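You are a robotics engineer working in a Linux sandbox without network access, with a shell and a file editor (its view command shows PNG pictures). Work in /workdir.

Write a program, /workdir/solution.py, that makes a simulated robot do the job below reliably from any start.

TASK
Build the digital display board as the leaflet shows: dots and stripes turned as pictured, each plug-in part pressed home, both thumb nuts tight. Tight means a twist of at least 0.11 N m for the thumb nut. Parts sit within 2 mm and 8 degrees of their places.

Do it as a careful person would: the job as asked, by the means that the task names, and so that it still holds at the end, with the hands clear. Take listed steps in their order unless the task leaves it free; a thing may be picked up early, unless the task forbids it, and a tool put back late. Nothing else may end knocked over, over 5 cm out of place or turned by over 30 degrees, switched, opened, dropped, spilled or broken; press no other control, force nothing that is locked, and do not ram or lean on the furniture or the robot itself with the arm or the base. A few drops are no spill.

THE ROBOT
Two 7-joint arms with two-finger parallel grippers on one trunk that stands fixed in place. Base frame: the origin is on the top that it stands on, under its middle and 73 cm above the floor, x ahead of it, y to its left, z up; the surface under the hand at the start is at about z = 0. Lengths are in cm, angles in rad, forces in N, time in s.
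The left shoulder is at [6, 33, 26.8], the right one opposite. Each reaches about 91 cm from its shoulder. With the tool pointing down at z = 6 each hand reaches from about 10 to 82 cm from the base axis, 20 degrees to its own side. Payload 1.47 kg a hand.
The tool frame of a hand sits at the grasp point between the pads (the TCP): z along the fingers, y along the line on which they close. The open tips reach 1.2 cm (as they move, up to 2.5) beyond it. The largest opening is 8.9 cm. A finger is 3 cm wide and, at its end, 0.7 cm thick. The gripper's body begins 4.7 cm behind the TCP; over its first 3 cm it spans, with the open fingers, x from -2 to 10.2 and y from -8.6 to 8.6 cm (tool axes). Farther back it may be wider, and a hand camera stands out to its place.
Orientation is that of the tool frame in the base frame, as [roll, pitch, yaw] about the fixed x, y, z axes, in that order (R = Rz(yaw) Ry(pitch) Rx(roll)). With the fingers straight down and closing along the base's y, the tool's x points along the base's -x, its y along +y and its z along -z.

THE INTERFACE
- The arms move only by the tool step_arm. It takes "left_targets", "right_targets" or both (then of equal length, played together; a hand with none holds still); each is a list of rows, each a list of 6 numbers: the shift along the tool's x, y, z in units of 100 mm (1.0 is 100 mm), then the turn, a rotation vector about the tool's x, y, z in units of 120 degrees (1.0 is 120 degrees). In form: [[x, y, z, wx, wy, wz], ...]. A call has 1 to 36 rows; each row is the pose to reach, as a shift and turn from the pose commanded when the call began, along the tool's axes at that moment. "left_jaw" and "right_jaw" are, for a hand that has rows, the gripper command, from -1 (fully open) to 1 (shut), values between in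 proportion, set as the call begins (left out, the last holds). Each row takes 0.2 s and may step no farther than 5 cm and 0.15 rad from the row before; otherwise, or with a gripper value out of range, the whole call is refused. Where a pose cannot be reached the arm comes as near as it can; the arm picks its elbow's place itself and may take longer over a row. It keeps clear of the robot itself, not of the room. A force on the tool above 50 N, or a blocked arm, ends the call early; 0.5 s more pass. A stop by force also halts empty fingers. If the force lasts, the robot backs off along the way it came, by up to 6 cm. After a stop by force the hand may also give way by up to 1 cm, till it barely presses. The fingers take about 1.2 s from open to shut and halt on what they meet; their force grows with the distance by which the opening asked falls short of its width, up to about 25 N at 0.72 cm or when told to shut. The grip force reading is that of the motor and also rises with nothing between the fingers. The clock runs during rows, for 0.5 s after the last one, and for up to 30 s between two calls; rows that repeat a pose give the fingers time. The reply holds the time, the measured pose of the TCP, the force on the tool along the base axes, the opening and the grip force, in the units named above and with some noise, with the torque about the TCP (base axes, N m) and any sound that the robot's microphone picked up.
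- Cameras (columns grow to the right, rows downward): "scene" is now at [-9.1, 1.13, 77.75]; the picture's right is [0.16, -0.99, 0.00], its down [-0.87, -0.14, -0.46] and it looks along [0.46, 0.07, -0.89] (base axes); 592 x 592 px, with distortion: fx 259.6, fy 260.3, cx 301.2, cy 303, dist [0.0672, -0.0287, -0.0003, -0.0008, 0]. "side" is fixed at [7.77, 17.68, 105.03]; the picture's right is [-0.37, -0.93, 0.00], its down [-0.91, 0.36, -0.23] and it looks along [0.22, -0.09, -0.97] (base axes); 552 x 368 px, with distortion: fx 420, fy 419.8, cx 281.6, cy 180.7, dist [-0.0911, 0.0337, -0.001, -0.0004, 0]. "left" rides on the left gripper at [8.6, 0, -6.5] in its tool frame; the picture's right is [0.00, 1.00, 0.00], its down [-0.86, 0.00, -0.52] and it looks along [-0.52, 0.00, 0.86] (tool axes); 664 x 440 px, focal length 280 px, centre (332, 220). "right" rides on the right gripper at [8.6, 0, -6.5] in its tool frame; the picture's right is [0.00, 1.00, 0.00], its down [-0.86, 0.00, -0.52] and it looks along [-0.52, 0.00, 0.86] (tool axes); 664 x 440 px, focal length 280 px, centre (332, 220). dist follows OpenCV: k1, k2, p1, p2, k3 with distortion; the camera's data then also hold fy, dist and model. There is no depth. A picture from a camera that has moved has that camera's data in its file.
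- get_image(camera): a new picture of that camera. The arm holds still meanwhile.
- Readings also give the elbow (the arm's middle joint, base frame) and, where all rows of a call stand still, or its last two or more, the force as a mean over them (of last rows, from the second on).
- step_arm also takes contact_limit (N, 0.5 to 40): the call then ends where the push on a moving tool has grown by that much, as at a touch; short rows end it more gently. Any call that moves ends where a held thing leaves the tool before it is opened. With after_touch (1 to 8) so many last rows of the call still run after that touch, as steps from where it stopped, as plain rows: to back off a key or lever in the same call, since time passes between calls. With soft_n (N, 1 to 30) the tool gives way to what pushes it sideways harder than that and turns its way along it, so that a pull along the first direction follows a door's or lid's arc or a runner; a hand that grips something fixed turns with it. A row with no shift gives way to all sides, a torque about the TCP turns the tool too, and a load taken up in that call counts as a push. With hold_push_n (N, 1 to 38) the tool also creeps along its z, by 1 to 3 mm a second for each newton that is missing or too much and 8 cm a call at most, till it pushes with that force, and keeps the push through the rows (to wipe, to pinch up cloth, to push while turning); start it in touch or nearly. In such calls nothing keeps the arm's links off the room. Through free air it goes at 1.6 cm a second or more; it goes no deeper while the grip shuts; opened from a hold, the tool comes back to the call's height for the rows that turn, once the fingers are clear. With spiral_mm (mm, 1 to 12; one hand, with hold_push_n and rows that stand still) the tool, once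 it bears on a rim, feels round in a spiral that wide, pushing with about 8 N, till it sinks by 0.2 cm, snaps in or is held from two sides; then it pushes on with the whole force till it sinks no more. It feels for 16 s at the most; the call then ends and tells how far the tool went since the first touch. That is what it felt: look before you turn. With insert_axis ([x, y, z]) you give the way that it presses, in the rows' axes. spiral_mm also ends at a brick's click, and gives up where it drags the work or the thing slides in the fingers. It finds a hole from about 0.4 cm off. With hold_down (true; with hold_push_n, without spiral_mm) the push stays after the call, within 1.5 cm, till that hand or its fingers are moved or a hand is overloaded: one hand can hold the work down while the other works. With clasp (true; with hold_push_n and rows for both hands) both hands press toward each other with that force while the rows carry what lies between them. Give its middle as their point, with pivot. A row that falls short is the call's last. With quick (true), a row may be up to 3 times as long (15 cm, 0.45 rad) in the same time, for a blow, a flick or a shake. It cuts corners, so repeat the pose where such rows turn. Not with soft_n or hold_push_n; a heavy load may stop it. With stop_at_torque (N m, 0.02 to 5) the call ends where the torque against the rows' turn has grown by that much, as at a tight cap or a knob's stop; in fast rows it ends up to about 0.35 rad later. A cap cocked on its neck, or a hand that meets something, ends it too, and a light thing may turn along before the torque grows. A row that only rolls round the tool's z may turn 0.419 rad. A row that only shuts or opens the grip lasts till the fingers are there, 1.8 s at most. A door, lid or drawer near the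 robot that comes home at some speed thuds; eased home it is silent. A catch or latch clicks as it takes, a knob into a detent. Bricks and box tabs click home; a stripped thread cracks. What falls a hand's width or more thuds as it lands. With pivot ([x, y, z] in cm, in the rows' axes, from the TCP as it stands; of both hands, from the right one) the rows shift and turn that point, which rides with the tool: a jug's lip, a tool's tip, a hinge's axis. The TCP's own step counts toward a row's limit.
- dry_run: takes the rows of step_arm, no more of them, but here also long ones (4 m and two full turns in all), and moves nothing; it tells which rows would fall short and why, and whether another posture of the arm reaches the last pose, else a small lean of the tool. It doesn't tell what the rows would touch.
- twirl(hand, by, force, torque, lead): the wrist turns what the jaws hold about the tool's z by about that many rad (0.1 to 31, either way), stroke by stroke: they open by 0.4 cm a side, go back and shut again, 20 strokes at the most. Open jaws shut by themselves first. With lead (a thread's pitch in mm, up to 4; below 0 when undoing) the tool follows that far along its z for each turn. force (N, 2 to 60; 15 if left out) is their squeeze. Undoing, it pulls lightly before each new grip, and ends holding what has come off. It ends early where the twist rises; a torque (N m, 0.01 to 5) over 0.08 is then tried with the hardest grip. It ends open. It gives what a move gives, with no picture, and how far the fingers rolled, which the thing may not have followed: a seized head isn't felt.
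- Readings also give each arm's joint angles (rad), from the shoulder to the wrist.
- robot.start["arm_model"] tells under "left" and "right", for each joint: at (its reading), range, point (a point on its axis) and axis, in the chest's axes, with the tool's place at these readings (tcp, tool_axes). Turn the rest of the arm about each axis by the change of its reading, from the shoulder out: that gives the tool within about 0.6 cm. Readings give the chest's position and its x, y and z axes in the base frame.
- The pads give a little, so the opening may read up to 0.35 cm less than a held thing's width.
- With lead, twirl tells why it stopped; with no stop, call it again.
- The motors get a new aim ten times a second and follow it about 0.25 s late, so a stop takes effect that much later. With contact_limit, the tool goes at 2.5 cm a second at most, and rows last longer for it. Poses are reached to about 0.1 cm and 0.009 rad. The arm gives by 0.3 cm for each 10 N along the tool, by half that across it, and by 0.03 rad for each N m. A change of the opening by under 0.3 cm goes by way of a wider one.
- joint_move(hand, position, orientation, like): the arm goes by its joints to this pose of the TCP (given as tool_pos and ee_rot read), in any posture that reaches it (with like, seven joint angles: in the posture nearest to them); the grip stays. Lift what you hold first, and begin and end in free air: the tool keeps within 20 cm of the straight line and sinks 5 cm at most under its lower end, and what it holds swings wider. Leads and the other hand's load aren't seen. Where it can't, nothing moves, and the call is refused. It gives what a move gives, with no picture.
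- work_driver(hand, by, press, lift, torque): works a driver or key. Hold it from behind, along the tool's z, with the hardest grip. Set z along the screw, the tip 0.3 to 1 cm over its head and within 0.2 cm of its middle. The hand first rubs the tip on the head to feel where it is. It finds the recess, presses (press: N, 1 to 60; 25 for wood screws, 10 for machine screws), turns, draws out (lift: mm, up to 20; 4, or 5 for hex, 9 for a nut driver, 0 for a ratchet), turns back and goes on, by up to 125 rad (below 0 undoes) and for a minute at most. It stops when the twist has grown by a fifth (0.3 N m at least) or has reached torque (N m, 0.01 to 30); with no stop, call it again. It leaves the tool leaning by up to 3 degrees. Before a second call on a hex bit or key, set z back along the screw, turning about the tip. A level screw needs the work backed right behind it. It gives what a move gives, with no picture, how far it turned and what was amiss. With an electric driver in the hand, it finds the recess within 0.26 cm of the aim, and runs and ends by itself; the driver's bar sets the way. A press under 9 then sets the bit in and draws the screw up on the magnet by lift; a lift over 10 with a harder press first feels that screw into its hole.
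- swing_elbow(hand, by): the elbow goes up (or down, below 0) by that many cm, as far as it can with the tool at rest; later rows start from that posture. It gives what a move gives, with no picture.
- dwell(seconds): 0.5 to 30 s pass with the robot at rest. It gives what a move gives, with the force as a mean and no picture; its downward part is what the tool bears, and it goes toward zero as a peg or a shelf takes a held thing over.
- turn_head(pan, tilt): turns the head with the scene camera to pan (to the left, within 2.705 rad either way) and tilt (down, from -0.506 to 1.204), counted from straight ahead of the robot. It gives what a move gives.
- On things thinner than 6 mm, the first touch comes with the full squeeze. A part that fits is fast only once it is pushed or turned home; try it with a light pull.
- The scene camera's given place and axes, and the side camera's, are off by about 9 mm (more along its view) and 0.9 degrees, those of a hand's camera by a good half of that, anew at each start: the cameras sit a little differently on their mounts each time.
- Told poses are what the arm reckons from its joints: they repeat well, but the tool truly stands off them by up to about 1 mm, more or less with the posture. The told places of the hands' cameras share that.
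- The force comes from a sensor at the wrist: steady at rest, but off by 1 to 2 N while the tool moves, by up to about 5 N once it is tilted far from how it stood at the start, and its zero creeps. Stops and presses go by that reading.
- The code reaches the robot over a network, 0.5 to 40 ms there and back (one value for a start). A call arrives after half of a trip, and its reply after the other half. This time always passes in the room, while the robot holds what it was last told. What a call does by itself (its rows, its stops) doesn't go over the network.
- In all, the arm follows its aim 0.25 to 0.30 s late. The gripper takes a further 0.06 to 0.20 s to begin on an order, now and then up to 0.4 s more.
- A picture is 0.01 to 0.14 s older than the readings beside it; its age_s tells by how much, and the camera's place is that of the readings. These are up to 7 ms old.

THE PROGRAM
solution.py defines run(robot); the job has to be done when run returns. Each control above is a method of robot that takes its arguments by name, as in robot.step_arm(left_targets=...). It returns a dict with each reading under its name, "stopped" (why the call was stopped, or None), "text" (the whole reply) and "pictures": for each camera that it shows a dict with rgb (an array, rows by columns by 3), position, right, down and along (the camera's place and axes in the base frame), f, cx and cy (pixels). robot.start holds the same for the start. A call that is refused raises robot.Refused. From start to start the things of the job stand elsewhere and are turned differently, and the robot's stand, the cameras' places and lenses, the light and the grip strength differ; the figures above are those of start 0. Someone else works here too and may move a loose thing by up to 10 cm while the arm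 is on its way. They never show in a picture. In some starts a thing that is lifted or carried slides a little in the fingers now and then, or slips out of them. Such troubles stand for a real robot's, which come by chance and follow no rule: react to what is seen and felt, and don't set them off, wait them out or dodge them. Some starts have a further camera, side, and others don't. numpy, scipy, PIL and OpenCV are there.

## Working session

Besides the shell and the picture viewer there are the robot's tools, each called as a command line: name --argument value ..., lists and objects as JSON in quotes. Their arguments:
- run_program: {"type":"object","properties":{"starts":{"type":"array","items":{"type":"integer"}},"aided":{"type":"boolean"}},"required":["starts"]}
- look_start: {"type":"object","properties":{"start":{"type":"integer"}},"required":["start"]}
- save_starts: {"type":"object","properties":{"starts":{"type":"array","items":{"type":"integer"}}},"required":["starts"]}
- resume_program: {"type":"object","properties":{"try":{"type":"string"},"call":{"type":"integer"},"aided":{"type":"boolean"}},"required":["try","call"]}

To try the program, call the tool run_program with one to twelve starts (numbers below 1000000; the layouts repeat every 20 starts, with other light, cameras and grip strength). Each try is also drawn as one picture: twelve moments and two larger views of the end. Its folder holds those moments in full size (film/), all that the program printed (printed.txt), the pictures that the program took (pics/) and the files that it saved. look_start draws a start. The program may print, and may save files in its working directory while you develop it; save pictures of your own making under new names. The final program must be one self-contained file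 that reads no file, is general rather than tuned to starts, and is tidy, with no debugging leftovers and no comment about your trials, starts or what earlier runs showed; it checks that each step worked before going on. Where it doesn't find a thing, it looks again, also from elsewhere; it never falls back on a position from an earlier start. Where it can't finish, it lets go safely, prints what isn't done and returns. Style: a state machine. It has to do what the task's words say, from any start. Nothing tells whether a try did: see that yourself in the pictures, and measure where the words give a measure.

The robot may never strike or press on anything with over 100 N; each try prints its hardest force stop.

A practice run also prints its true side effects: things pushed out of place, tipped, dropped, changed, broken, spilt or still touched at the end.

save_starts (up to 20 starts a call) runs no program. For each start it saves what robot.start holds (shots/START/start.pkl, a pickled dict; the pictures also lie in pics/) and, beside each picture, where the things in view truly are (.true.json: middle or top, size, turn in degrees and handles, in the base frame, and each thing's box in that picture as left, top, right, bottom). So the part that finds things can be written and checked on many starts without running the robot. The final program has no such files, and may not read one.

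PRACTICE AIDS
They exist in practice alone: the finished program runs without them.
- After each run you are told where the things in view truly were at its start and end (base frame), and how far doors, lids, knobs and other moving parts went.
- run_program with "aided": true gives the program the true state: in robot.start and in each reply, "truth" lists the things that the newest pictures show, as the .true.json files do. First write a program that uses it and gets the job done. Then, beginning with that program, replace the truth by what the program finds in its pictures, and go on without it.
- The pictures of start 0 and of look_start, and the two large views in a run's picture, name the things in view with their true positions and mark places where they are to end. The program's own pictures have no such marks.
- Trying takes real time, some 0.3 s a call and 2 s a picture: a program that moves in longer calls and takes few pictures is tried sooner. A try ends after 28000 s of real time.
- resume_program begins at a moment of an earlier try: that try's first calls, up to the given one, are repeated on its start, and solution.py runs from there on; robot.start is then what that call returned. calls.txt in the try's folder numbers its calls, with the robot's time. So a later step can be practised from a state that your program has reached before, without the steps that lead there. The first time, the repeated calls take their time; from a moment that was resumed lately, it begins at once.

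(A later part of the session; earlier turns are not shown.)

```bash
cd /workdir && cat src/j_grasp.py; cat exp/mont.py
```

```text
# ----------------------------------------------------------------------------
# Choosing how to hold a part
# ----------------------------------------------------------------------------

WIDE_GAP, TIGHT_GAP, LEAST_GAP = 0.45, 0.22, 0.15
REGRASP, FAIR_COST, MOST_COST = 3.0, 7.5, 12.0
BARE = Relief([])


def finger_points(width, gap):
    """Points over the room that the fingers take up while they shut on a width from a gap on each side."""
    back = np.array([0.2, 0.55, 0.9, 1.3, 1.8, 2.4, 3.0])
    plate = [(x, 0) for x in np.linspace(-1.4, 1.4, 11)] + [(x, z) for x in (-1.58, 1.58) for z in back]
    rib = [(x, z) for x in (-0.8, 0, 0.8) for z in (1.1, 1.9, 2.8)]
    link = [(x, z) for x in (-2, 0, 2) for z in (4.0, 5.2)]
    layers = [(plate, y) for y in np.linspace(0.04, gap + 0.62, 4)] + [(rib, gap + 1), (rib, gap + 1.32), (link, 0.3), (link, gap + 1.6)]
    return np.float32([(x, side * (width / 2 + y), fingertip(width) - z) for outline, y in layers for x, z in outline for side in (-1, 1)])


def way_out(T):
    """The step, upward and away from a column, by which open fingers at T slide off what is between them."""
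    up, away = (way - (way @ T[:3, 1]) * T[:3, 1] for way in (Z, outward(T)))
    return unit(up) + away


def awkwardness(R):
    """What it costs to work with the tool's axes so (... x 3 x 3); infinite if the hand would lie on the table."""
    lean, tilt = np.degrees(np.arctan2(R[..., 2, 0], -R[..., 2, 2])), np.degrees(np.arcsin(np.abs(R[..., 2, 1]).clip(0, 1)))
    cost = np.where(lean > 0, lean / 62, lean / 36) ** 2 + (tilt / 22) ** 2
    return np.where((lean > -39) & (lean < 72) & (tilt < 46), cost, np.inf)


def trespass(room, R, places, opening):
    """What it costs, at each of the places, that the hand nears the room, or its fingers the zone that the robot guards round a column."""
    gaps = room.distance(places[:, None] + HAND_BALLS[:, :3] @ R.T) - HAND_BALLS[:, 3]
    x, y, z = (places[:, None, None] + (finger_ends(opening, (0.9, 0.37, 0.9)) @ R.T)[:, None] - POSTS[1:]).T
    spare = np.linalg.norm([np.maximum(np.abs(x) - 1.9, 0), y, np.maximum(5.8 - z, 0)], axis=0).min((0, 1)) - 7.95
    return np.where((gaps.min(1) > HAND_MARGIN) & (spare > -0.05), 8 * np.maximum(0, 0.3 - spare), np.inf)


def crowding(R, places, width, gap, relief, room=None):
    """What it costs that the hand comes near things, with the tool's axes R and the TCP at each of the places."""
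    places = np.float32(places)
    cost = np.full(len(places), np.inf)
    balls = HAND_BALLS[:-HAND_TIPS]
    middle = pose(places.mean(0), R)
    room_gap = hand_gap(room, middle) if room else np.inf
    if room_gap < -1.5:
        return cost
    fingers = finger_points(width, gap) @ np.float32(R.T)
    tips = fingers[np.argsort(fingers[:, 2])[:100:6]]
    if np.linalg.norm(way_out(middle)[:2]) > 0.1:
        fingers = np.vstack([fingers] + [fingers[::3] + np.float32(lift * way_out(middle)) for lift in (0.6, 1.5)])
    toll = trespass(room, R, places, width + 2 * gap) if room_gap < 5 else np.zeros(len(places))
    left = np.flatnonzero((places[:, 2] + tips[0, 2] > 0) & np.isfinite(toll))
    for points in (tips, fingers):
        points = places[left, None] + points
        cells = relief.cells(points)
        tops = relief.over(cells, 0.1)
        clear = (points[..., 2] - tops).min(1)
        free_of = (points[..., 2] - tops - 0.07 * (tops > 0)).min(1) > 0
        left, points, cells, clear = (values[free_of] for values in (left, points, cells, clear))
    near = sum(weight * ((points[..., 2] - relief.over(cells, margin)).min(1) < 0)
               for margin, weight in ((0.2, 1.0), (0.3, 0.6), (0.5, 0.3)))
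    body = relief.under_balls(places[left, None] + balls[:, :3] @ R.T, balls[:, 3]).min(1)
    cost[left] = np.where(body > 0.25, near + 4 * np.maximum(0, 0.2 - clear) + 0.8 * np.maximum(0, 1.3 - body), np.inf)
    return cost + toll


class Grip:
    """One way of turning the hand to a part, with all the places for the pads on it that hold it."""

    def __init__(self, kind, closing, approach, width, face, area):
        self.width = width
        self.axes = np.array([np.cross(closing, approach), closing, approach]).T
        reach = max(11, int(np.max(face @ self.axes[:, 0]) / 0.2))
        aside, deep = np.stack(np.meshgrid(0.2 * np.arange(-reach, reach + 1), np.arange(-1.5, 2.3, 0.1))).reshape(2, -1, 1)
        inside, behind = 1.48 - np.abs(face @ self.axes[:, 0] - aside), deep - 0.12 - face @ approach
        covered = (inside > 0) & (behind > 0) & (inside + behind > 0.15)
        held = area * covered.mean(1)
        keep = (held > min(0.1, 0.4 * area)) & (behind.min(1) < 0.7)
        covered, aside, deep, held = covered[keep] / covered[keep].sum(1, keepdims=True), aside[keep], deep[keep], held[keep]
        self.places = kind.middle + aside * self.axes[:, 0] + (deep - fingertip(width)) * approach
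        self.patches = covered @ face
        self.spans = np.sqrt(np.maximum(covered @ np.sum(face ** 2, 1) - np.sum(self.patches ** 2, 1), 0)) + 0.12
        self.costs = 4 * np.exp(-held / min(0.45, 0.6 * area)) + 0.5 * np.exp(-held / 1.5) + 0.25 * np.abs(aside[:, 0])

    def tool(self, i):
        return pose(self.places[i], self.axes)

    def leverage(self, T):
        """What it costs that a push from above, with the part at T, turns it in the fingers."""
        return (np.linalg.norm(self.patches @ T[:2, :3].T, axis=1) / self.spans) ** 2


def grips_for(kind, roll):
    """All the ways to turn the hand to a part; those across a round one start from `roll` degrees."""
    def spots(half):
        n = max(3, min(round(half / 0.04), 24))
        return (np.arange(n) + 0.5) * 2 * half / n - half

    grips = []
    for turn in range(0, 360 // kind.spins, 15 if kind.round else 90):
        R = rot(Z, turn + roll)
        width, breadth = np.abs(R[:2, :2].T) @ kind.size[:2] if not kind.round else (kind.size[0], 0.35)
        face = np.array([a * R[:, 1] + z * Z for a in ([0] if kind.round else spots(breadth / 2)) for z in spots(kind.half[2])])
        if width < FULL_OPENING - 2:
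            grips += [(R[:, 0], rot(R[:, 0], lean) @ -Z, width, face, breadth * kind.size[2]) for lean in np.arange(0, 360, 7.5)]
    if kind.name == "cell":
        face = np.array([(x, y, 0) for x in spots(1) for y in spots(1) if x * x + y * y < 1])
        grips.append((Z, -Y, kind.size[2], face, np.pi))
    grips += [(-closing, *rest) for closing, *rest in grips if kind.spins == 2]
    if kind.name == "pane":
        return [grip for grip in grips if grip[1][2] < -0.999]
    return grips


def released(poses, cost=0.0):
    """Where a part may be let go so as to end at the poses, and what each of these costs."""
    drops = (0.03, 0.3, 0.6)
    return np.array([shifted(T, drop * Z) for drop in drops for T in poses]), cost + np.repeat([0, 0.9, 1.45], len(poses))


@dataclass
class Move:
    """An arm takes a part from one pose to another with the tool at `hold` in the part's frame."""

    cost: float
    arm: Arm
    hold: np.ndarray
    width: float
    gap: float
    start: np.ndarray
    goal: np.ndarray
    seats: bool = False
    twists: bool = False
    grabs: bool = False


class Planner:
    """Finds the next move for a loose part."""

    def __init__(self, rig, table, part, relief=None):
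        self.rig, self.table, self.kind = rig, table, part.kind
        self.relief = relief or table.relief(without=[part])
        self.pose, self.roll = part.pose, 0.0
        if self.kind.round and abs(part.pose[2, 2]) < 0.97:
            self.roll = wrap(heading(part.pose[2, :2]) - 90, 15)
            if not self.kind.pins:
                self.pose, self.roll = part.pose @ self.kind.turned(rot(Z, self.roll)), 0.0
        self.starts = np.array([self.pose @ T for T in self.kind.same])
        self.ways = grips_for(self.kind, self.roll)
        self.axes = np.array([[np.cross(closing, approach), closing, approach] for closing, approach, *_ in self.ways]).transpose(0, 2, 1)
        self._grips, self._reaches = {}, {}

    def grip(self, i):
        if i not in self._grips:
            self._grips[i] = Grip(self.kind, *self.ways[i])
        return self._grips[i]

    def reach_cost(self, arm, T):
        key = arm, *np.round(T[:3, 3]), *np.round(T[:3, :3], 1).ravel()
        if key not in self._reaches:
            self._reaches[key] = arm.reach_cost(T)
        return self._reaches[key]

    def _end(self, grip, poses, costs, relief, gaps, among):
        """For one end of a move: (pose, gap) of each way to stand there, and the costs of these for each place of the pads."""
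        ends = [(k, gap) for k in np.flatnonzero(costs < costs.min() + 1.5) for gap in gaps]
        rows = np.full((len(ends), len(among)), np.inf)
        for row, (k, gap) in zip(rows, ends):
            row[among] = costs[k] + (gap < gaps[0]) + crowding(poses[k][:3, :3] @ grip.axes, apply(poses[k], grip.places[among]),
                                                               grip.width, gap, relief, None if relief is BARE else self.rig.room)
        return [(poses[k], gap) for k, gap in ends], rows

    def best_move(self, starts, goals, extras=0.0, arms=(None,), limit=MOST_COST, reliefs=(None, None), pushed=False):
        """The cheapest move from one of the starts to one of the goals, or None. Without arms, reach is left out."""
        picks, puts = (awkwardness(np.array(poses)[None, :, :3, :3] @ self.axes[:, None]) for poses in (starts, goals))
        puts = puts + extras
        bounds = picks.min(1) + puts.min(1)
        best = None
        for i in np.argsort(bounds):
            if bounds[i] + 0.8 > limit:
                break
            grip = self.grip(i)
            among = grip.costs + bounds[i] < limit
            if not among.any():
                continue
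            first, first_costs = self._end(grip, starts, picks[i], reliefs[0] or self.relief, (WIDE_GAP, TIGHT_GAP), among)
            first_costs += grip.costs
            among = first_costs.min(0) + puts[i].min() < limit
            if not among.any():
                continue
            last, last_costs = self._end(grip, goals, puts[i], reliefs[1] or self.relief, (TIGHT_GAP,), among)
            last_costs += [grip.leverage(T) if pushed else np.minimum(0.1 * grip.leverage(T), 2) for T, _ in last]
            for arm in arms:
                move = self._reached(arm, grip, (first, last), (first_costs.copy(), last_costs.copy()), reliefs, limit)
                if move:
                    best, limit = move, move.cost - (0.5 if arm else 0.2)
        return best

    def _reached(self, arm, grip, ends, costs, reliefs, limit):
        """The cheapest move with this grip that the arm can make. Reach is worked out only where it may matter."""
        checked = set(), set()
        while True:
            total = costs[0].min(0) + costs[1].min(0) + (0.4 if arm and arm is not self.rig.busy else 0)
            j = total.argmin()
            if total[j] >= limit:
                return None
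            rows = [cost[:, j].argmin() for cost in costs]
            pending = [side for side in (0, 1) if arm and reliefs[side] is not BARE and rows[side] not in checked[side]]
            if not pending:
                (start, gap), (goal, _) = ends[0][rows[0]], ends[1][rows[1]]
                return Move(total[j], arm, grip.tool(j), grip.width, gap, start, goal)
            side = pending[0]
            T = ends[side][rows[side]][0]
            alike = [k for k, (other, _) in enumerate(ends[side]) if np.array_equal(other, T)]
            checked[side].update(alike)
            costs[side][alike] += 0.35 * max(0, self.reach_cost(arm, T @ grip.tool(j)) - 0.8)

    def seat_goals(self, seat):
        """The poses at which the part may be let go at its seat, and what each costs."""
        T = self.table.board @ seat.place
        lifts = [0] + [seat.drop] * bool(seat.drop)
        return ([shifted(T, lift * Z) @ same for lift in lifts for same in self.kind.same],
                np.repeat(2.0 * (np.array(lifts) > 0), len(self.kind.same)))

    def to_seat(self, seat, arms, limit=MOST_COST):
        move = self.best_move(self.starts, *self.seat_goals(seat), arms, limit, pushed=True)
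        return move and replace(move, seats=True)

    def rests(self):
        """The firm ways to lie at the origin of a table: for each the poses that are alike, and what its wobble costs."""
        rolls = self.kind.round and self.kind.pins
        for rest, firmness in zip(self.kind.rests, self.kind.firmness):
            if firmness > 0.2:
                turns = range(0, 360 // self.kind.spins, 15) if rolls and abs(rest[2, 2]) < 0.1 else [0]
                for turn in turns:
                    yield [rest @ self.kind.turned(rot(Z, turn - self.roll)) @ T for T in self.kind.same], 0.3 / firmness

    def prospects(self, seat, arms):
        """For each firm rest on a bare table: the cost of all the moves from there to the seat, and the first of them."""
        rests = list(self.rests())
        moves = [self.best_move(poses, *self.seat_goals(seat), arms, reliefs=(BARE, None), pushed=True) for poses, _ in rests]
        costs = [move.cost + wobble if move else np.inf for move, (_, wobble) in zip(moves, rests)]
        for _ in range(2 * (len(rests) < 20 and any(moves))):
            goals, extras = (np.concatenate(values) for values in zip(*[released(poses, cost) for (poses, _), cost in zip(rests, costs)]))
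            for i, (poses, wobble) in enumerate(rests):
                move = self.best_move(poses, goals, extras, limit=min(costs[i] - REGRASP - wobble - 0.1, 3 * MOST_COST),
                                      reliefs=(BARE, BARE))
                if move:
                    moves[i], costs[i] = move, move.cost + REGRASP + wobble
        return [(poses, cost, move) for (poses, _), cost, move in zip(rests, costs, moves) if move]

    def free_spots(self, count=6):
        """Bare places on the table with room for a hand, the roomiest and nearest first."""
        board = self.table.board[:3, 3]
        spots = PLAN[::3, ::3].reshape(-1, 3)
        spots = spots[(spots[:, 0] > 13) & (spots[:, 0] < board[0] + 12) & (np.abs(spots[:, 1] - board[1]) < 42)]
        room = sum(self.relief.at(spots, margin) == 0 for margin in (3, 4, 5, 7)) * (self.relief.at(spots, 3) == 0)
        worth = room + np.minimum(self.rig.room.distance(spots + 2 * Z), 16) / 3
        worth -= (np.linalg.norm(spots - self.pose[:3, 3], axis=1) + np.abs(spots[:, 1] - board[1])) / 20
        worth[room == 0] = -np.inf
        chosen = []
        while len(chosen) < count and np.isfinite(worth.max()):
            chosen.append(spots[worth.argmax()])
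            worth[np.linalg.norm(spots - chosen[-1], axis=1) < 9] = -np.inf
        return chosen

    def strain(self, T, width, arms, gap=WIDE_GAP):
        """What it costs the best of the arms to have its tool at T."""
        cost = awkwardness(T[:3, :3])
        cost += crowding(T[:3, :3], [T[:3, 3]], width, gap, self.relief, self.rig.room)[0] if np.isfinite(cost) else 0
        return cost + 0.35 * min(arm.reach_cost(T) for arm in arms) if np.isfinite(cost) else np.inf

    def _placed(self, move, following):
        """A move with its goal put on the best bare spot, or None. It costs more if the following move can't start there."""
        flipped = replace(move, hold=move.hold @ pose(R=rot(Z, 180)))
        moves = [move] + [flipped] * bool(self.strain(move.start @ flipped.hold, move.width, [move.arm], move.gap) < 3)
        fallback, next_arms = None, [following.arm] if following and following.arm else self.rig.arms.values()
        for spot in self.free_spots():
            options = []
            for T in (pose(spot, rot(Z, turn)) for turn in range(0, 360, 30)):
                costs = [self.strain(T @ move.goal @ move.hold, move.width, [move.arm], TIGHT_GAP) for move in moves]
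                if np.isfinite(min(costs)):
                    then = self.strain(T @ following.start @ following.hold, following.width, next_arms) if following else 0
                    options.append((then, min(costs), replace(moves[np.argmin(costs)], goal=T @ move.goal)))
            if options:
                then, _, best = min(options, key=lambda option: min(option[0], 99) + option[1])
                if np.isfinite(then):
                    return best
                if not fallback and np.linalg.norm((best.goal - best.start)[:2, 3]) > 9:
                    fallback = replace(best, cost=best.cost + REGRASP)
        return fallback

    def to_table(self, prospects, arms, limit=np.inf):
        """The best move to a bare spot, with the cost of the moves that follow it."""
        best = None
        for poses, later, following in sorted(prospects, key=lambda prospect: prospect[1]):
            move = self.best_move(self.starts, *released(poses), arms, min(MOST_COST, limit - REGRASP - later), (None, BARE))
            move = move and self._placed(replace(move, cost=move.cost + REGRASP + later), following)
            if move and move.cost < limit:
                best, limit = move, move.cost - 0.5
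        return best

    def next_move(self, seat, arms, fair=FAIR_COST):
        """The move to the seat, or else one that turns or shifts the part first; None if there is neither."""
        direct = self.to_seat(seat, arms)
        if direct and direct.cost < fair:
            return direct
        return self.to_table(self.prospects(seat, arms), arms, direct.cost + 2 if direct else np.inf) or direct

    def aside(self, arms):
        """A move that takes the part out of the way."""
        return self.to_table([(poses, wobble, None) for poses, wobble in self.rests()], arms)

    def _first_reached(self, options, arms):
        """Of moves that have no arm yet, the cheapest that one of the arms can make, or None."""
        for move in sorted((move for move in options if np.isfinite(move.cost)), key=lambda move: move.cost)[:40]:
            costs = [arm.reach_cost(move.start @ move.hold, move.goal @ move.hold) for arm in arms]
            if np.isfinite(min(costs)):
                return replace(move, arm=arms[np.argmin(costs)])
        return None

    def grab(self, arms):
        """A move that takes hold of the part in any way that there is room for, only to get it out; or None."""
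        skin, options = apply(self.pose, np.vstack([self.kind.shape.skin(0.15)[0], self.kind.shape.corners])), []
        for R in (downward(heading(self.pose[:3, 0]) + turn, lean) for turn, lean in product(range(0, 360, 15), (0, 20, 40, 60))):
            x, y, z = np.float32(skin @ R).T
            if np.ptp(y) > FULL_OPENING - 3:
                continue
            spans = np.arange(x.min() - 1.2, x.max() + 1.3, 0.3), z.min() + np.arange(0.25, min(np.ptp(z) + 0.4, 3), 0.15)
            aside, deep = np.stack(np.meshgrid(*spans)).reshape(2, -1, 1)
            covered, width, middle = (np.abs(x - aside) < 1.48) & (z < deep - 0.12), float(np.ptp(y)), (y.min() + y.max()) / 2
            firm = np.all([(covered & (side * (y - middle) > 0.47 * width)).any(1) for side in (-1, 1)], axis=0)
            if firm.any():
                places = np.c_[aside, np.full(len(aside), middle), deep - fingertip(width)][firm] @ R.T
                costs = crowding(R, places, width, LEAST_GAP, self.relief, self.rig.room) + 6 * np.exp(-5 * covered[firm].mean(1))
                hold = inv(self.pose) @ pose(places[costs.argmin()], R)
                options.append(Move(costs.min() + awkwardness(R), None, hold, width, LEAST_GAP, self.pose, self.pose, grabs=True))
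        return self._first_reached(options, arms)

    def _slides(self):
        """The straight ways on which the part can slide or roll, with how hemmed in it is at their ends; the best first."""
        skin, slides = apply(self.pose, self.kind.shape.skin(0.3)[0]), []
        exposed = skin[self.relief.at(skin, -0.1) < skin[:, 2] + 0.15]
        for way in (rot(Z, turn) @ X for turn in np.arange(0, 360, 7.5)):
            rolls = self.kind.round and abs(self.pose[2, 2]) < 0.3 and abs(self.pose[:3, 2] @ way) < 0.95
            for length in np.arange(0.5, 1.1 if rolls else 6.1, 0.5):
                if (self.relief.at(exposed + length * way, -0.1) > exposed[:, 2] + 0.15).any():
                    break
                if length in (1, 2, 3, 6):
                    hemmed = sum(np.mean(self.relief.at(skin + length * way, margin) > skin[:, 2].min() + 0.2) for margin in (0.5, 1, 2, 3))
                    hemmed -= min(self.rig.room.distance(skin.mean(0) + length * way), 16) / 4
                    slides.append((4 * hemmed + 0.5 * abs(length - 3), length * way))
        return sorted(slides, key=lambda slide: slide[0])

    def drag(self, arms, slants=((0, 0),)):
        """A move in which shut fingertips, at one of the slants (lean, tilt), bear on the part and draw it toward the open; or None."""
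        corners, slides, options = apply(self.pose, self.kind.body.corners), self._slides()[:24], []
        top = corners[corners[:, 2] > corners[:, 2].max() - 0.05]
        offsets = np.array([(a, b, 0) for a in (0, -0.5, 0.5, -1, 1) for b in (0, -0.5, 0.5, -1, 1)])
        for side, (lean, tilt) in product(range(0, 360, 15), slants):
            R, axes = downward(side, lean) @ rot(X, tilt), downward(side)
            tips = finger_ends(0, (0.23, 0.08, 0)) @ R.T
            tips = tips[tips[:, 2] < tips[:, 2].min() + 0.02]
            leeway = 0.35 * np.ptp(tips @ axes, axis=0) + 0.25 * np.ptp(top @ axes, axis=0)
            places = top.mean(0) - tips.mean(0) + offsets * leeway @ axes.T
            costs = crowding(R, places, 0, 0, self.relief, self.rig.room) + 1.5 * np.linalg.norm(offsets, axis=1)
            places, costs = places[np.isfinite(costs)], costs[np.isfinite(costs)]
            for hemmed, shift in slides if len(places) else ():
                along = places + np.linspace(0, shift, 2 + int(np.linalg.norm(shift) / 1.6))[1:, None]
                totals = costs + crowding(R, along.reshape(-1, 3), 0, 0, self.relief, self.rig.room).reshape(len(along), -1).max(0)
                hold = inv(self.pose) @ pose(places[totals.argmin()], R)
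                options.append(Move(totals.min() + hemmed, None, hold, 0, 0, self.pose, shifted(self.pose, shift)))
        return self._first_reached(options, arms)

    def last_resort(self, arms):
        """A move that frees a part which no proper grip gets at, or None."""
        return self.grab(arms) or self.drag(arms) or self.drag(arms, [(0, -15), (0, 15), (30, -15), (30, 0), (30, 15)])

    def carry_on(self, move, seat):
        """The move with a new goal that suits the way the part now sits in the hand, or None.

        The goal is the seat; without one, a bare spot or the place that the part came from.
        """
        if seat:
            choices = [self.seat_goals(seat)]
        else:
            rests = [(T, wobble) for poses, wobble in self.rests() for T in poses] + [(T, 9) for T in self.kind.rests]
            rest = min(rests, key=lambda rest: rest[1] + awkwardness((rest[0] @ move.hold)[:3, :3]))[0]
            choices = [([pose(spot, rot(Z, turn)) @ rest for turn in range(0, 360, 45)], np.zeros(8)) for spot in self.free_spots()]
            choices.insert(0 if self.kind.name in HOMES else len(choices), ([move.start], [0]))
        for goals, extras in choices:
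            costs = [extra + self.strain(shifted(T @ move.hold, 0.15 * Z), move.width, [move.arm], TIGHT_GAP)
                     for T, extra in zip(goals, extras)]
            if np.isfinite(min(costs)):
                return replace(move, goal=goals[np.argmin(costs)], seats=bool(seat))
        return None
import sys,cv2,numpy as np
d=sys.argv[1]; cols=int(sys.argv[2]); w=int(sys.argv[3]); T=[]
for n in sys.argv[4:]:
    n,*box=n.split(':'); im=cv2.imread(f'/workdir/runs/{d}/pics/{n}.png')
    if box: x,y,r=map(int,box[0].split(',')); im=cv2.getRectSubPix(im,(3*r,2*r),(x,y))
    im=cv2.resize(im,(w,w*2//3),interpolation=cv2.INTER_CUBIC); im=(255*(im/255)**.75).astype(np.uint8); cv2.putText(im,n,(4,16),0,.55,(0,255,255),2); T.append(im)
while len(T)%cols: T.append(0*T[0])
cv2.imwrite('/workdir/v/m.png',np.vstack([np.hstack(T[i:i+cols]) for i in range(0,len(T),cols)]))
```

```bash
cd /workdir && ls runs/051_start812/pics | grep png | sort -n | tail -n 14 | tr '\n' ' '; ls runs/051_start808/pics | grep png | sort -n | tail -n 18 | tr '\n' ' '; ls runs/051_start812; grep -n -i "pane" src/*.py; python3 exp/mont.py 051_start812 3 520 $(ls runs/051_start812/pics | grep png | sort -n | tail -n 12 | sed 's/.png//'); cp v/m.png v/m1.png;  python3 exp/mont.py 051_start808 4 400 $(ls runs/051_start808/pics | grep png | sort -n | tail -n 16 | sed 's/.png//')
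```

```text
1071_right.png 1075_right.png 1080_right.png 1087_right.png 1092_right.png 1094_right.png 1103_left.png 1126_right.png 1128_right.png 1130_right.png 1132_right.png 1141_left.png 1143_left.png 1157_right.png 1023_left.png 1029_left.png 1034_left.png 1040_left.png 1046_right.png 1048_right.png 1052_right.png 1057_right.png 1069_right.png 1071_right.png 1075_right.png 1092_right.png 1094_right.png 1096_right.png 1098_right.png 1100_right.png 1102_right.png 1109_right.png calls.txt
film
film.png
pics
printed.txt
solution.py
src/d_models.py:113:def pane():
src/d_models.py:116:    return Kind("pane", (17.6, 4.2, 0.25), [prism(outline, 0, 0.25, "glass"), *holes], spins=2, flips=True)
src/d_models.py:120:    digit(), colon(), pane(), cap("red"), cap("yellow"),
src/d_models.py:169:    seat("pane", "pane", 0, 3.3, 3.3, entry=1.25, push=4, snaps=False),
src/d_models.py:174:HOMES = {"pane": pose([0, 4.2, 2]),
src/d_models.py:224:FULL_RACK = Shape(RACK.solids + [KINDS["pane"].solids[0].moved(HOMES["pane"])], 0.3)
src/i_parts.py:6:PANE = KINDS["pane"]
src/i_parts.py:7:SMALL_KINDS = [kind for kind in KINDS.values() if kind is not PANE]
src/i_parts.py:232:def pane_fits(views, T, others):
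src/i_parts.py:233:    """Fits of the pane round about the pose T: flat on the table, and leaning on something."""
src/i_parts.py:236:    raised = climb(lambda poses: likeness(views, PANE.body, poses, 0.5)[0], raised, raised[:3, 3], play, 12, 160)
src/i_parts.py:237:    return [fitted(views, PANE, flat, False, others), fitted(views, PANE, raised, True, others)]
src/i_parts.py:305:        if not self.count(PANE):
src/i_parts.py:306:            self.find_pane(views)
src/i_parts.py:331:        if part.kind in self.missing() or part.kind is PANE:
src/i_parts.py:363:        T, rack, leaning = self.home_of(kind), [(RACK, self.fixtures[RACK])], kind is not PANE
src/i_parts.py:372:                self._admit(self._likeliest(self._fits_at_home(near, kind)), keen=kind is not PANE)
src/i_parts.py:374:    def find_pane(self, views):
src/i_parts.py:375:        """Look for the pane away from the rack."""
src/i_parts.py:377:        T = seek(views, PANE.body, range(0, 180, 5))[0]
src/i_parts.py:378:        self._admit(self._likeliest(pane_fits(best_views(views, T[:3, 3], 5, 4), T, around(self.things(), T[:3, 3], 10))))
src/i_parts.py:418:        if part.kind is PANE and (part.leaning or found[0].belief < SURE):
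src/i_parts.py:419:            found += pane_fits(views, part.pose, others)
src/i_parts.py:420:        elif part.kind is not PANE and (afresh or found[0].belief < SURE):
src/j_grasp.py:114:    if kind.name == "pane":
```

View /workdir/v/m1.png

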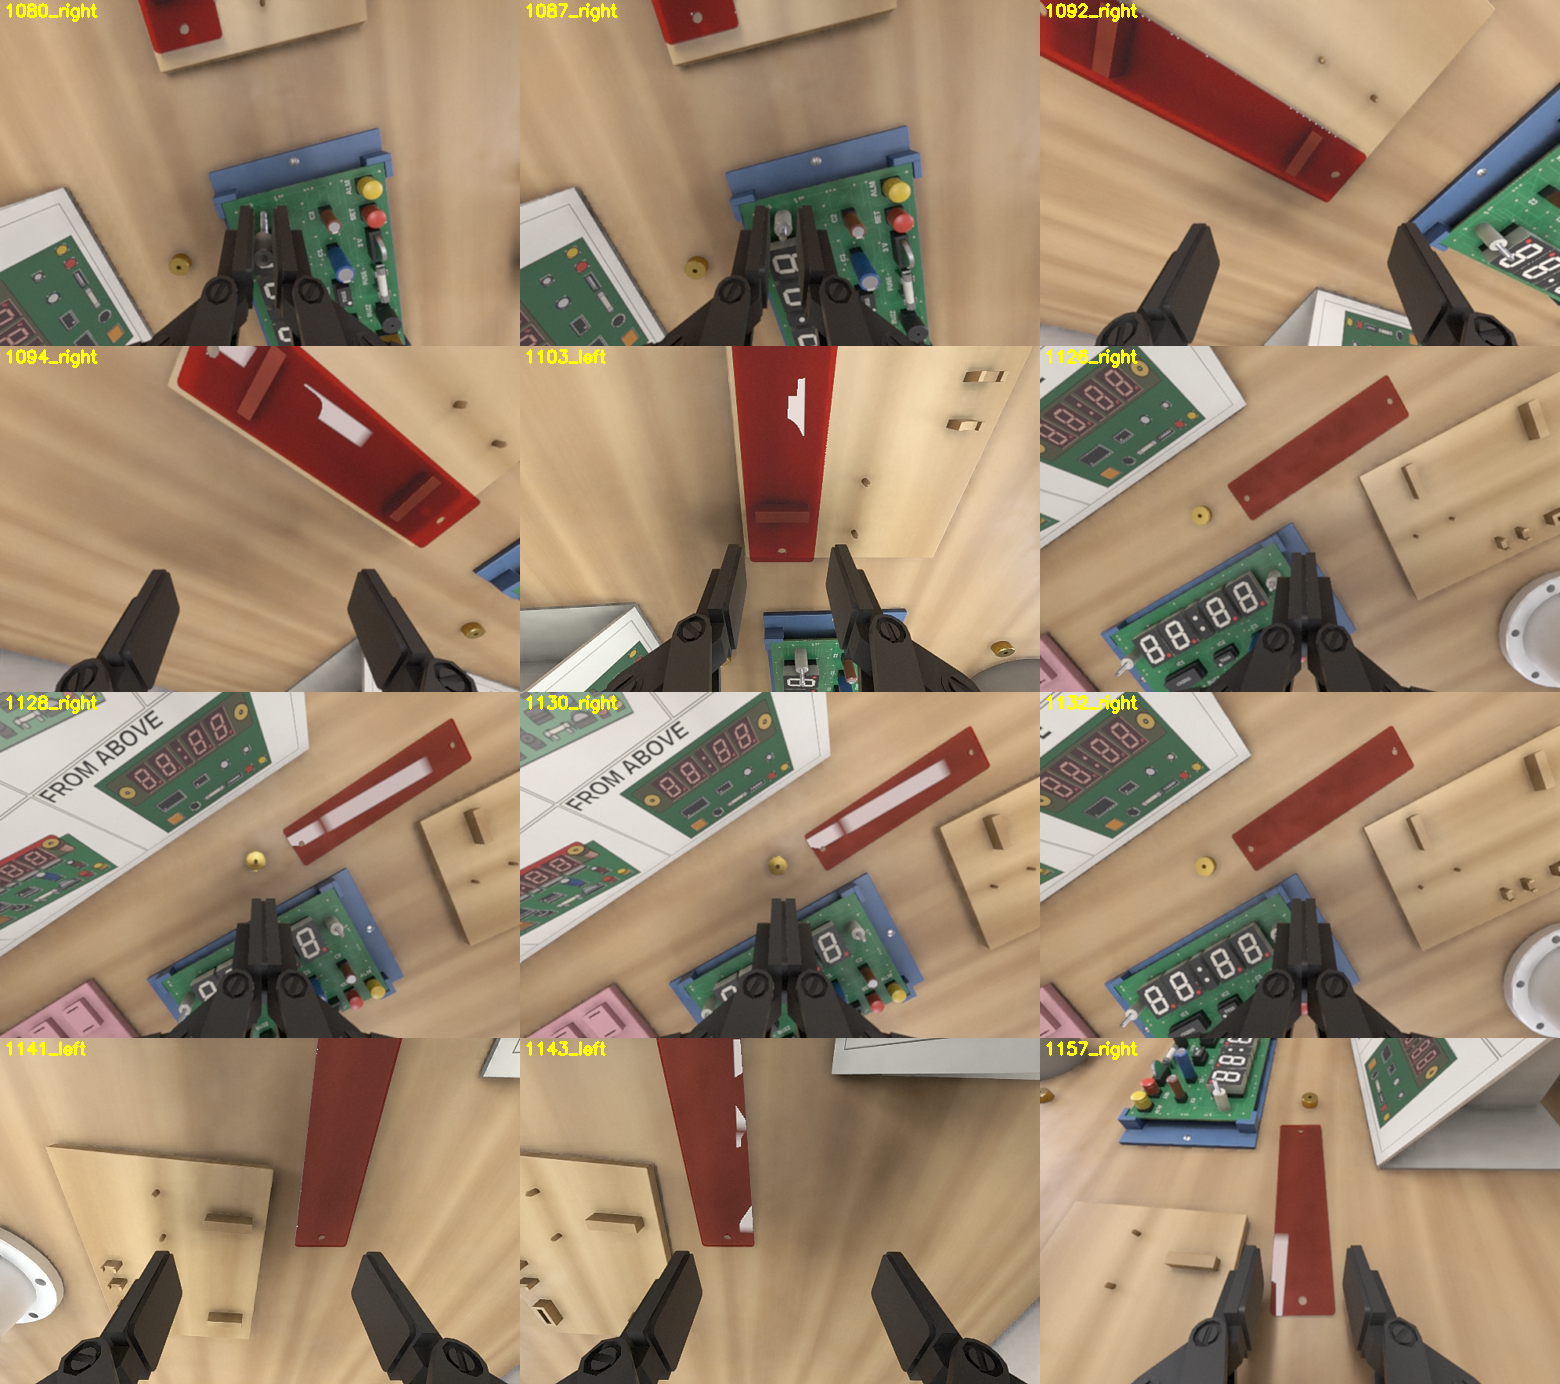

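View /workdir/v/m.png

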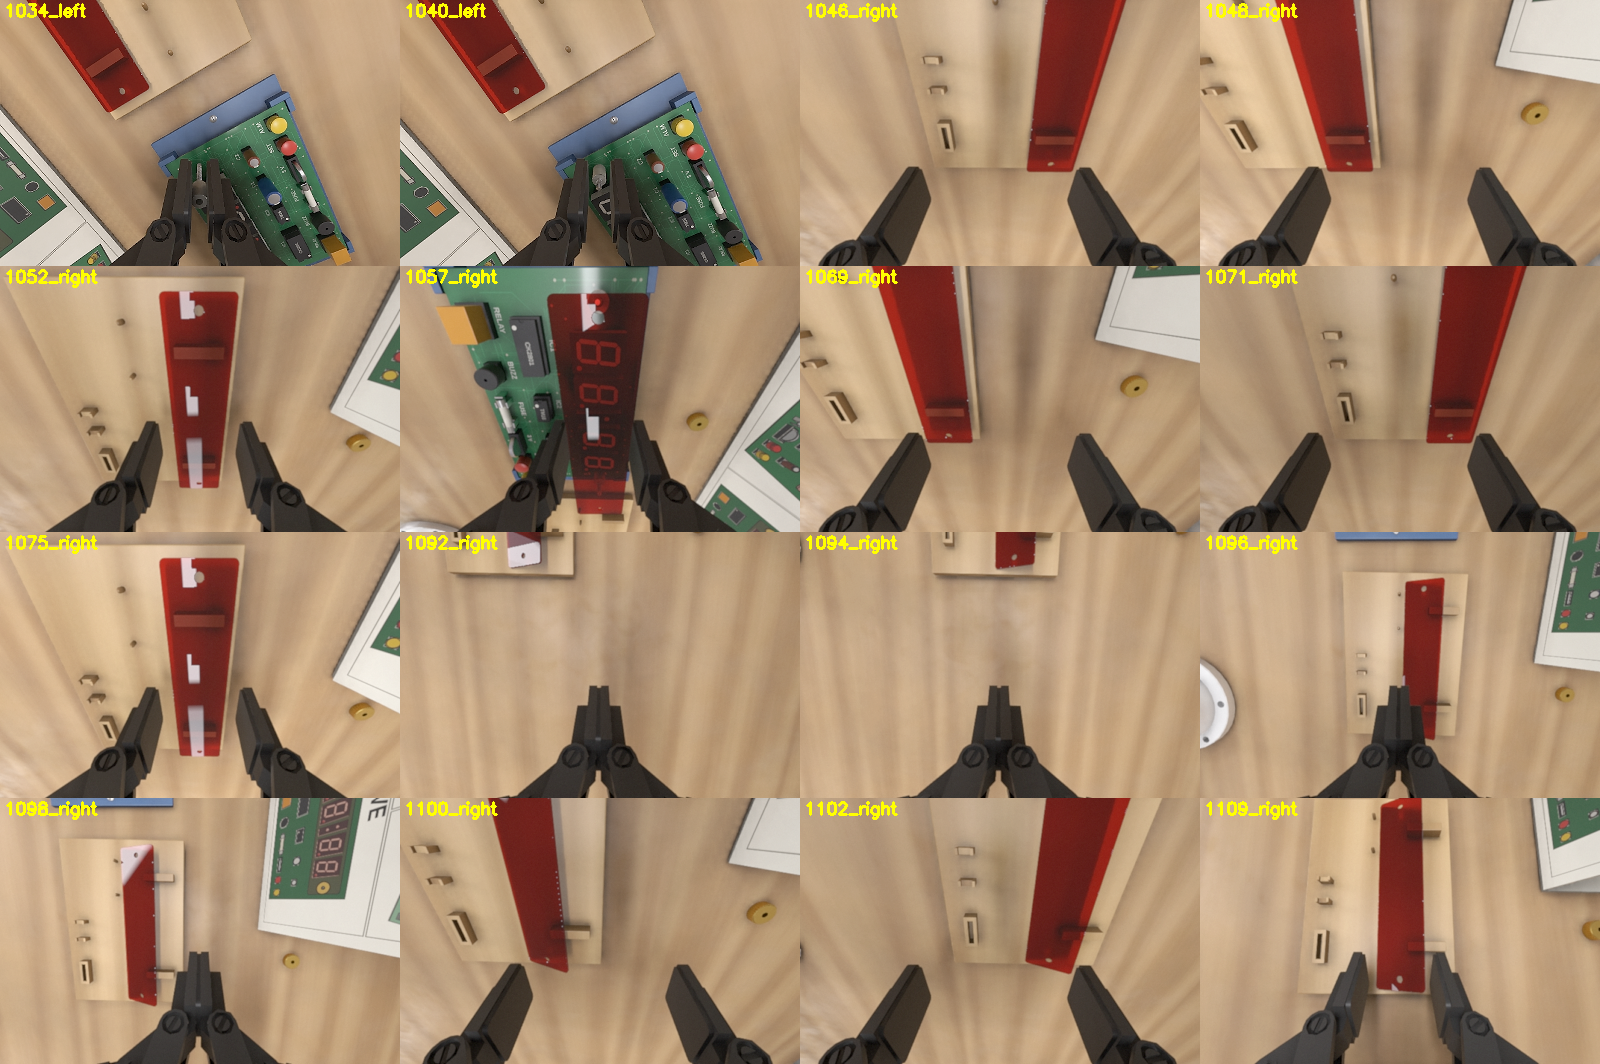

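```bash
cd /workdir; ls -t exp | head -40; cat mk.sh; cat exp/o.py; grep -l "robot.start\b.*=\|resume" exp/*.py; sed -n 1,73p src/h_scene.py; grep -n "def downward" -A 6 src/*.py; grep -n "def finger_ends" -A 8 src/*.py; sed -n 150,180p src/d_models.py
```

```text
t_stripe3.py
t_stripe2.py
mont.py
ends.py
wedge.py
table4.pkl
table17.pkl
table15.pkl
t_parts.py
drops.py
table19.pkl
table18.pkl
table16.pkl
table14.pkl
table13.pkl
table12.pkl
table11.pkl
table10.pkl
table9.pkl
table8.pkl
table7.pkl
table6.pkl
table5.pkl
table3.pkl
table2.pkl
table1.pkl
table0.pkl
nuts.py
log.py
fold.py
sw.py
t.py
near.py
t2.py
dryfit3.py
dryfit2.py
dryfit.py
dry.py
colfit4.py
selfcol.py
#!/bin/bash
cat src/[a-z]_*.py exp/log.py "$@" > solution.py
exp/dry.py
exp/lib0.py
exp/log.py
exp/o_probe.py
exp/selfcol.py
exp/wedge.py

# ----------------------------------------------------------------------------
# Finding the fixtures
# ----------------------------------------------------------------------------

FACING_ROBOT = rot(Z, -90)
PLAN_STEP = 0.5
PLAN = np.stack(np.meshgrid(np.arange(-5, 70, PLAN_STEP), np.arange(-65, 60, PLAN_STEP), [0.0], indexing="ij"), -1)[:, :, 0]


def rough_board(pictures):
    """Where pictures of any camera show a green board with a navy rim, or None."""
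    green, navy, bare = np.zeros((3, *PLAN.shape[:2]), np.float32)
    for picture in pictures:
        local = apply(inv(told_pose(picture)), PLAN + 1.3 * Z)
        flat = local[..., :2] / np.maximum(local[..., 2:], 1)
        square = np.sum(flat ** 2, -1, keepdims=True)
        k1, k2 = picture.get("dist", (0, 0))[:2]
        pixels = flat * (1 + k1 * square + k2 * square ** 2) * picture["f"] + [picture["cx"], picture["cy"]]
        pixels = np.where((square < 2.2) & (local[..., 2:] > 1), pixels, -9).astype(np.float32)
        colour = log_colour(np.asarray(picture["rgb"]))
        a, b = cv2.split(cv2.remap(colour[..., :2] - colour_cast(colour), pixels, None, cv2.INTER_LINEAR))
        green += (a < -0.15) & (b > 0.05)
        navy += (a < -0.08) & (b < -0.15)
        bare += (a > 0.13) & (b > 0.18)

    def within(layer, length, width):
        size = int(length / PLAN_STEP) | 1, int(width / PLAN_STEP) | 1
        return cv2.boxFilter(layer, -1, size, normalize=False, borderType=cv2.BORDER_CONSTANT) * PLAN_STEP ** 2

    score = (2 * within(green, 19, 12) - within(green, 29, 20) + 2 * (within(navy, 24, 14) - within(navy, 17, 10))
             - within(bare, 22, 12))
    return pose(PLAN.reshape(-1, 3)[score.argmax()], FACING_ROBOT) if score.max() > 25 else None


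def evidence(views, paint, z):
    """For each point of the plan at the height z, how much better the paint explains it than what is known so far."""
    total, count = np.zeros((2, *PLAN.shape[:2]), np.float32)
    for view in views:
        at = view.offsets(view.project(PLAN + z * Z))
        bins = view.bins.ravel()[at]
        weight = (bins != BLIND) * (20 / np.linalg.norm(PLAN - view.eye[:3, 3], axis=2)) ** 4
        total += weight * (view.ground.ravel()[at] - COSTS[look_of(paint, 1), bins])
        count += weight
    return total / (count + 0.05)


def seek(views, shape, headings=range(0, 360, 5)):
    """Where a large thing stands on the table, and the share of its edges that are found there."""
    points, areas, paints = shape.skin(0.5)
    low = (areas[:, 2] > 0) & (points[:, 2] < 4)
    layers = {layer: evidence(views, *layer) for layer in set(zip(paints[low], np.round(points[low, 2] + 0.01)))}
    half = int(np.linalg.norm(points[low], axis=1).max() / PLAN_STEP) + 6
    starts = []
    for degrees in headings:
        cells = np.round(points @ rot(Z, degrees)[:2].T / PLAN_STEP).astype(int) + half
        score = 0
        for (paint, z), layer in layers.items():
            stencil = np.zeros((2 * half + 1, 2 * half + 1), np.float32)
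            chosen = low & (paints == paint) & (np.round(points[:, 2] + 0.01) == z)
            np.add.at(stencil, tuple(cells[chosen].T), areas[chosen, 2])
            stencil -= 0.8 * cv2.GaussianBlur(stencil, (0, 0), 3)
            score = score + cv2.filter2D(layer, -1, stencil, borderType=cv2.BORDER_CONSTANT)
        starts.append((score.max(), pose(PLAN.reshape(-1, 3)[score.argmax()], rot(Z, degrees))))
    fits = []
    for _ in range(2):
        if starts:
            T = max(starts, key=lambda start: start[0])[1]
            starts = [start for start in starts if angle_between(start[1][:3, 0], T[:3, 0]) > 45]
            near = sorted(views, key=lambda view: -view.sees(apply(T, points[low][::7])).sum())[:5]
            T = climb(lambda poses: likeness(near, shape, poses, 0.6)[0], T, T[:3, 3], level(0.5, 0.04), 6, 60)
            fits.append(snug(near, shape, T, level(0.3, 0.02), (5, 3, 2, 1.5)))
    return max(fits, key=lambda fit: fit[1])
src/a_geom.py:77:def downward(side, lean=0.0):
src/a_geom.py-78-    """Tool axes with the camera toward the heading `side`, raised by `lean` degrees."""
src/a_geom.py-79-    return rot(Z, side) @ rot(Y, -lean) @ np.diag([1.0, -1.0, -1.0])
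src/d_models.py:252:def finger_ends(opening, inset=(0, 0, 0)):
src/d_models.py-253-    """The outer corners of the fingertips in the tool frame, or points that much inside them."""
src/d_models.py-254-    return np.array([(i, j, 1) for i in (-1, 1) for j in (-1, 1)]) * (np.array([1.6, opening / 2 + 0.7, fingertip(opening)]) - inset)
src/d_models.py-255-
src/d_models.py-256-
src/d_models.py-257-def finger_solids(opening):
src/d_models.py-258-    """The plate, the rib and the links of both fingers, in the tool frame."""
src/d_models.py-259-    y, z = 0.51 * opening - 0.014, fingertip(opening)
src/d_models.py-260-
def lying(name, x, y, z, R):
    """The pose of a part on its side, from its middle."""
    return pose([x, y, z], R) @ pose(-KINDS[name].middle)


def seat(label, name, x, y, z=SOCKET_TOP - PIN, R=None, **how):
    return Seat(label, KINDS[name], pose([x, y, z]) if R is None else lying(name, x, y, z, R), **how)


SEATS = [
    *[seat(f"digit {i + 1}", "digit", x, 3.3) for i, x in enumerate((-5.1, -2.2, 2.2, 5.1))],
    seat("colon", "colon", 0, 3.3),
    seat("long chip", "long chip", -5.2, -1.2), seat("short chip", "short chip", -0.4, -1.2),
    seat("brown capacitor", "brown capacitor", 6.8, -1.2), seat("blue capacitor", "blue capacitor", 3.4, -1.2),
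    seat("buzzer", "buzzer", -3.4, -4.3), seat("relay", "relay", -6.8, -4.3),
    seat("fuse", "fuse", 0.1, -4.3, 2.4, rot(Y, 90) @ rot(Z, 90), entry=0.5),
    seat("cell", "cell", 3.5, -4.3, 2.6, rot(X, 90), entry=0.9, push=4, snaps=False, drop=0.5),
    *[seat(f"{paint} cap", f"{paint} cap", x, -4.3, 2.05, entry=0.45, push=17) for paint, x in (("red", 6.1), ("yellow", 8.3))],
    *[seat(f"{side} spacer", "spacer", x, 3.3, PCB_TOP, entry=2.95, push=4, snaps=False, drop=1.0) for side, x in STUDS.items()],
    seat("pane", "pane", 0, 3.3, 3.3, entry=1.25, push=4, snaps=False),
    *[seat(f"{side} nut", "nut", x, 3.3, 3.9, entry=0.65, push=4, snaps=False, screws=True) for side, x in STUDS.items()],
]

# Where the rack keeps parts, in its own frame.
HOMES = {"pane": pose([0, 4.2, 2]),
         "fuse": lying("fuse", 0.45, -4.8, 2, rot(Y, 90) @ rot(Z, 90)),
         "cell": lying("cell", 5.4, -4.8, 2, rot(X, 90))}


def socket(x, y, length, width, slot, apart, foot=PCB_TOP, paint="black"):
    slots = [mark(oblong(x, y + dy, slot, 0.16), foot + 0.6, "pit") for dy in {-apart / 2, apart / 2}]
```

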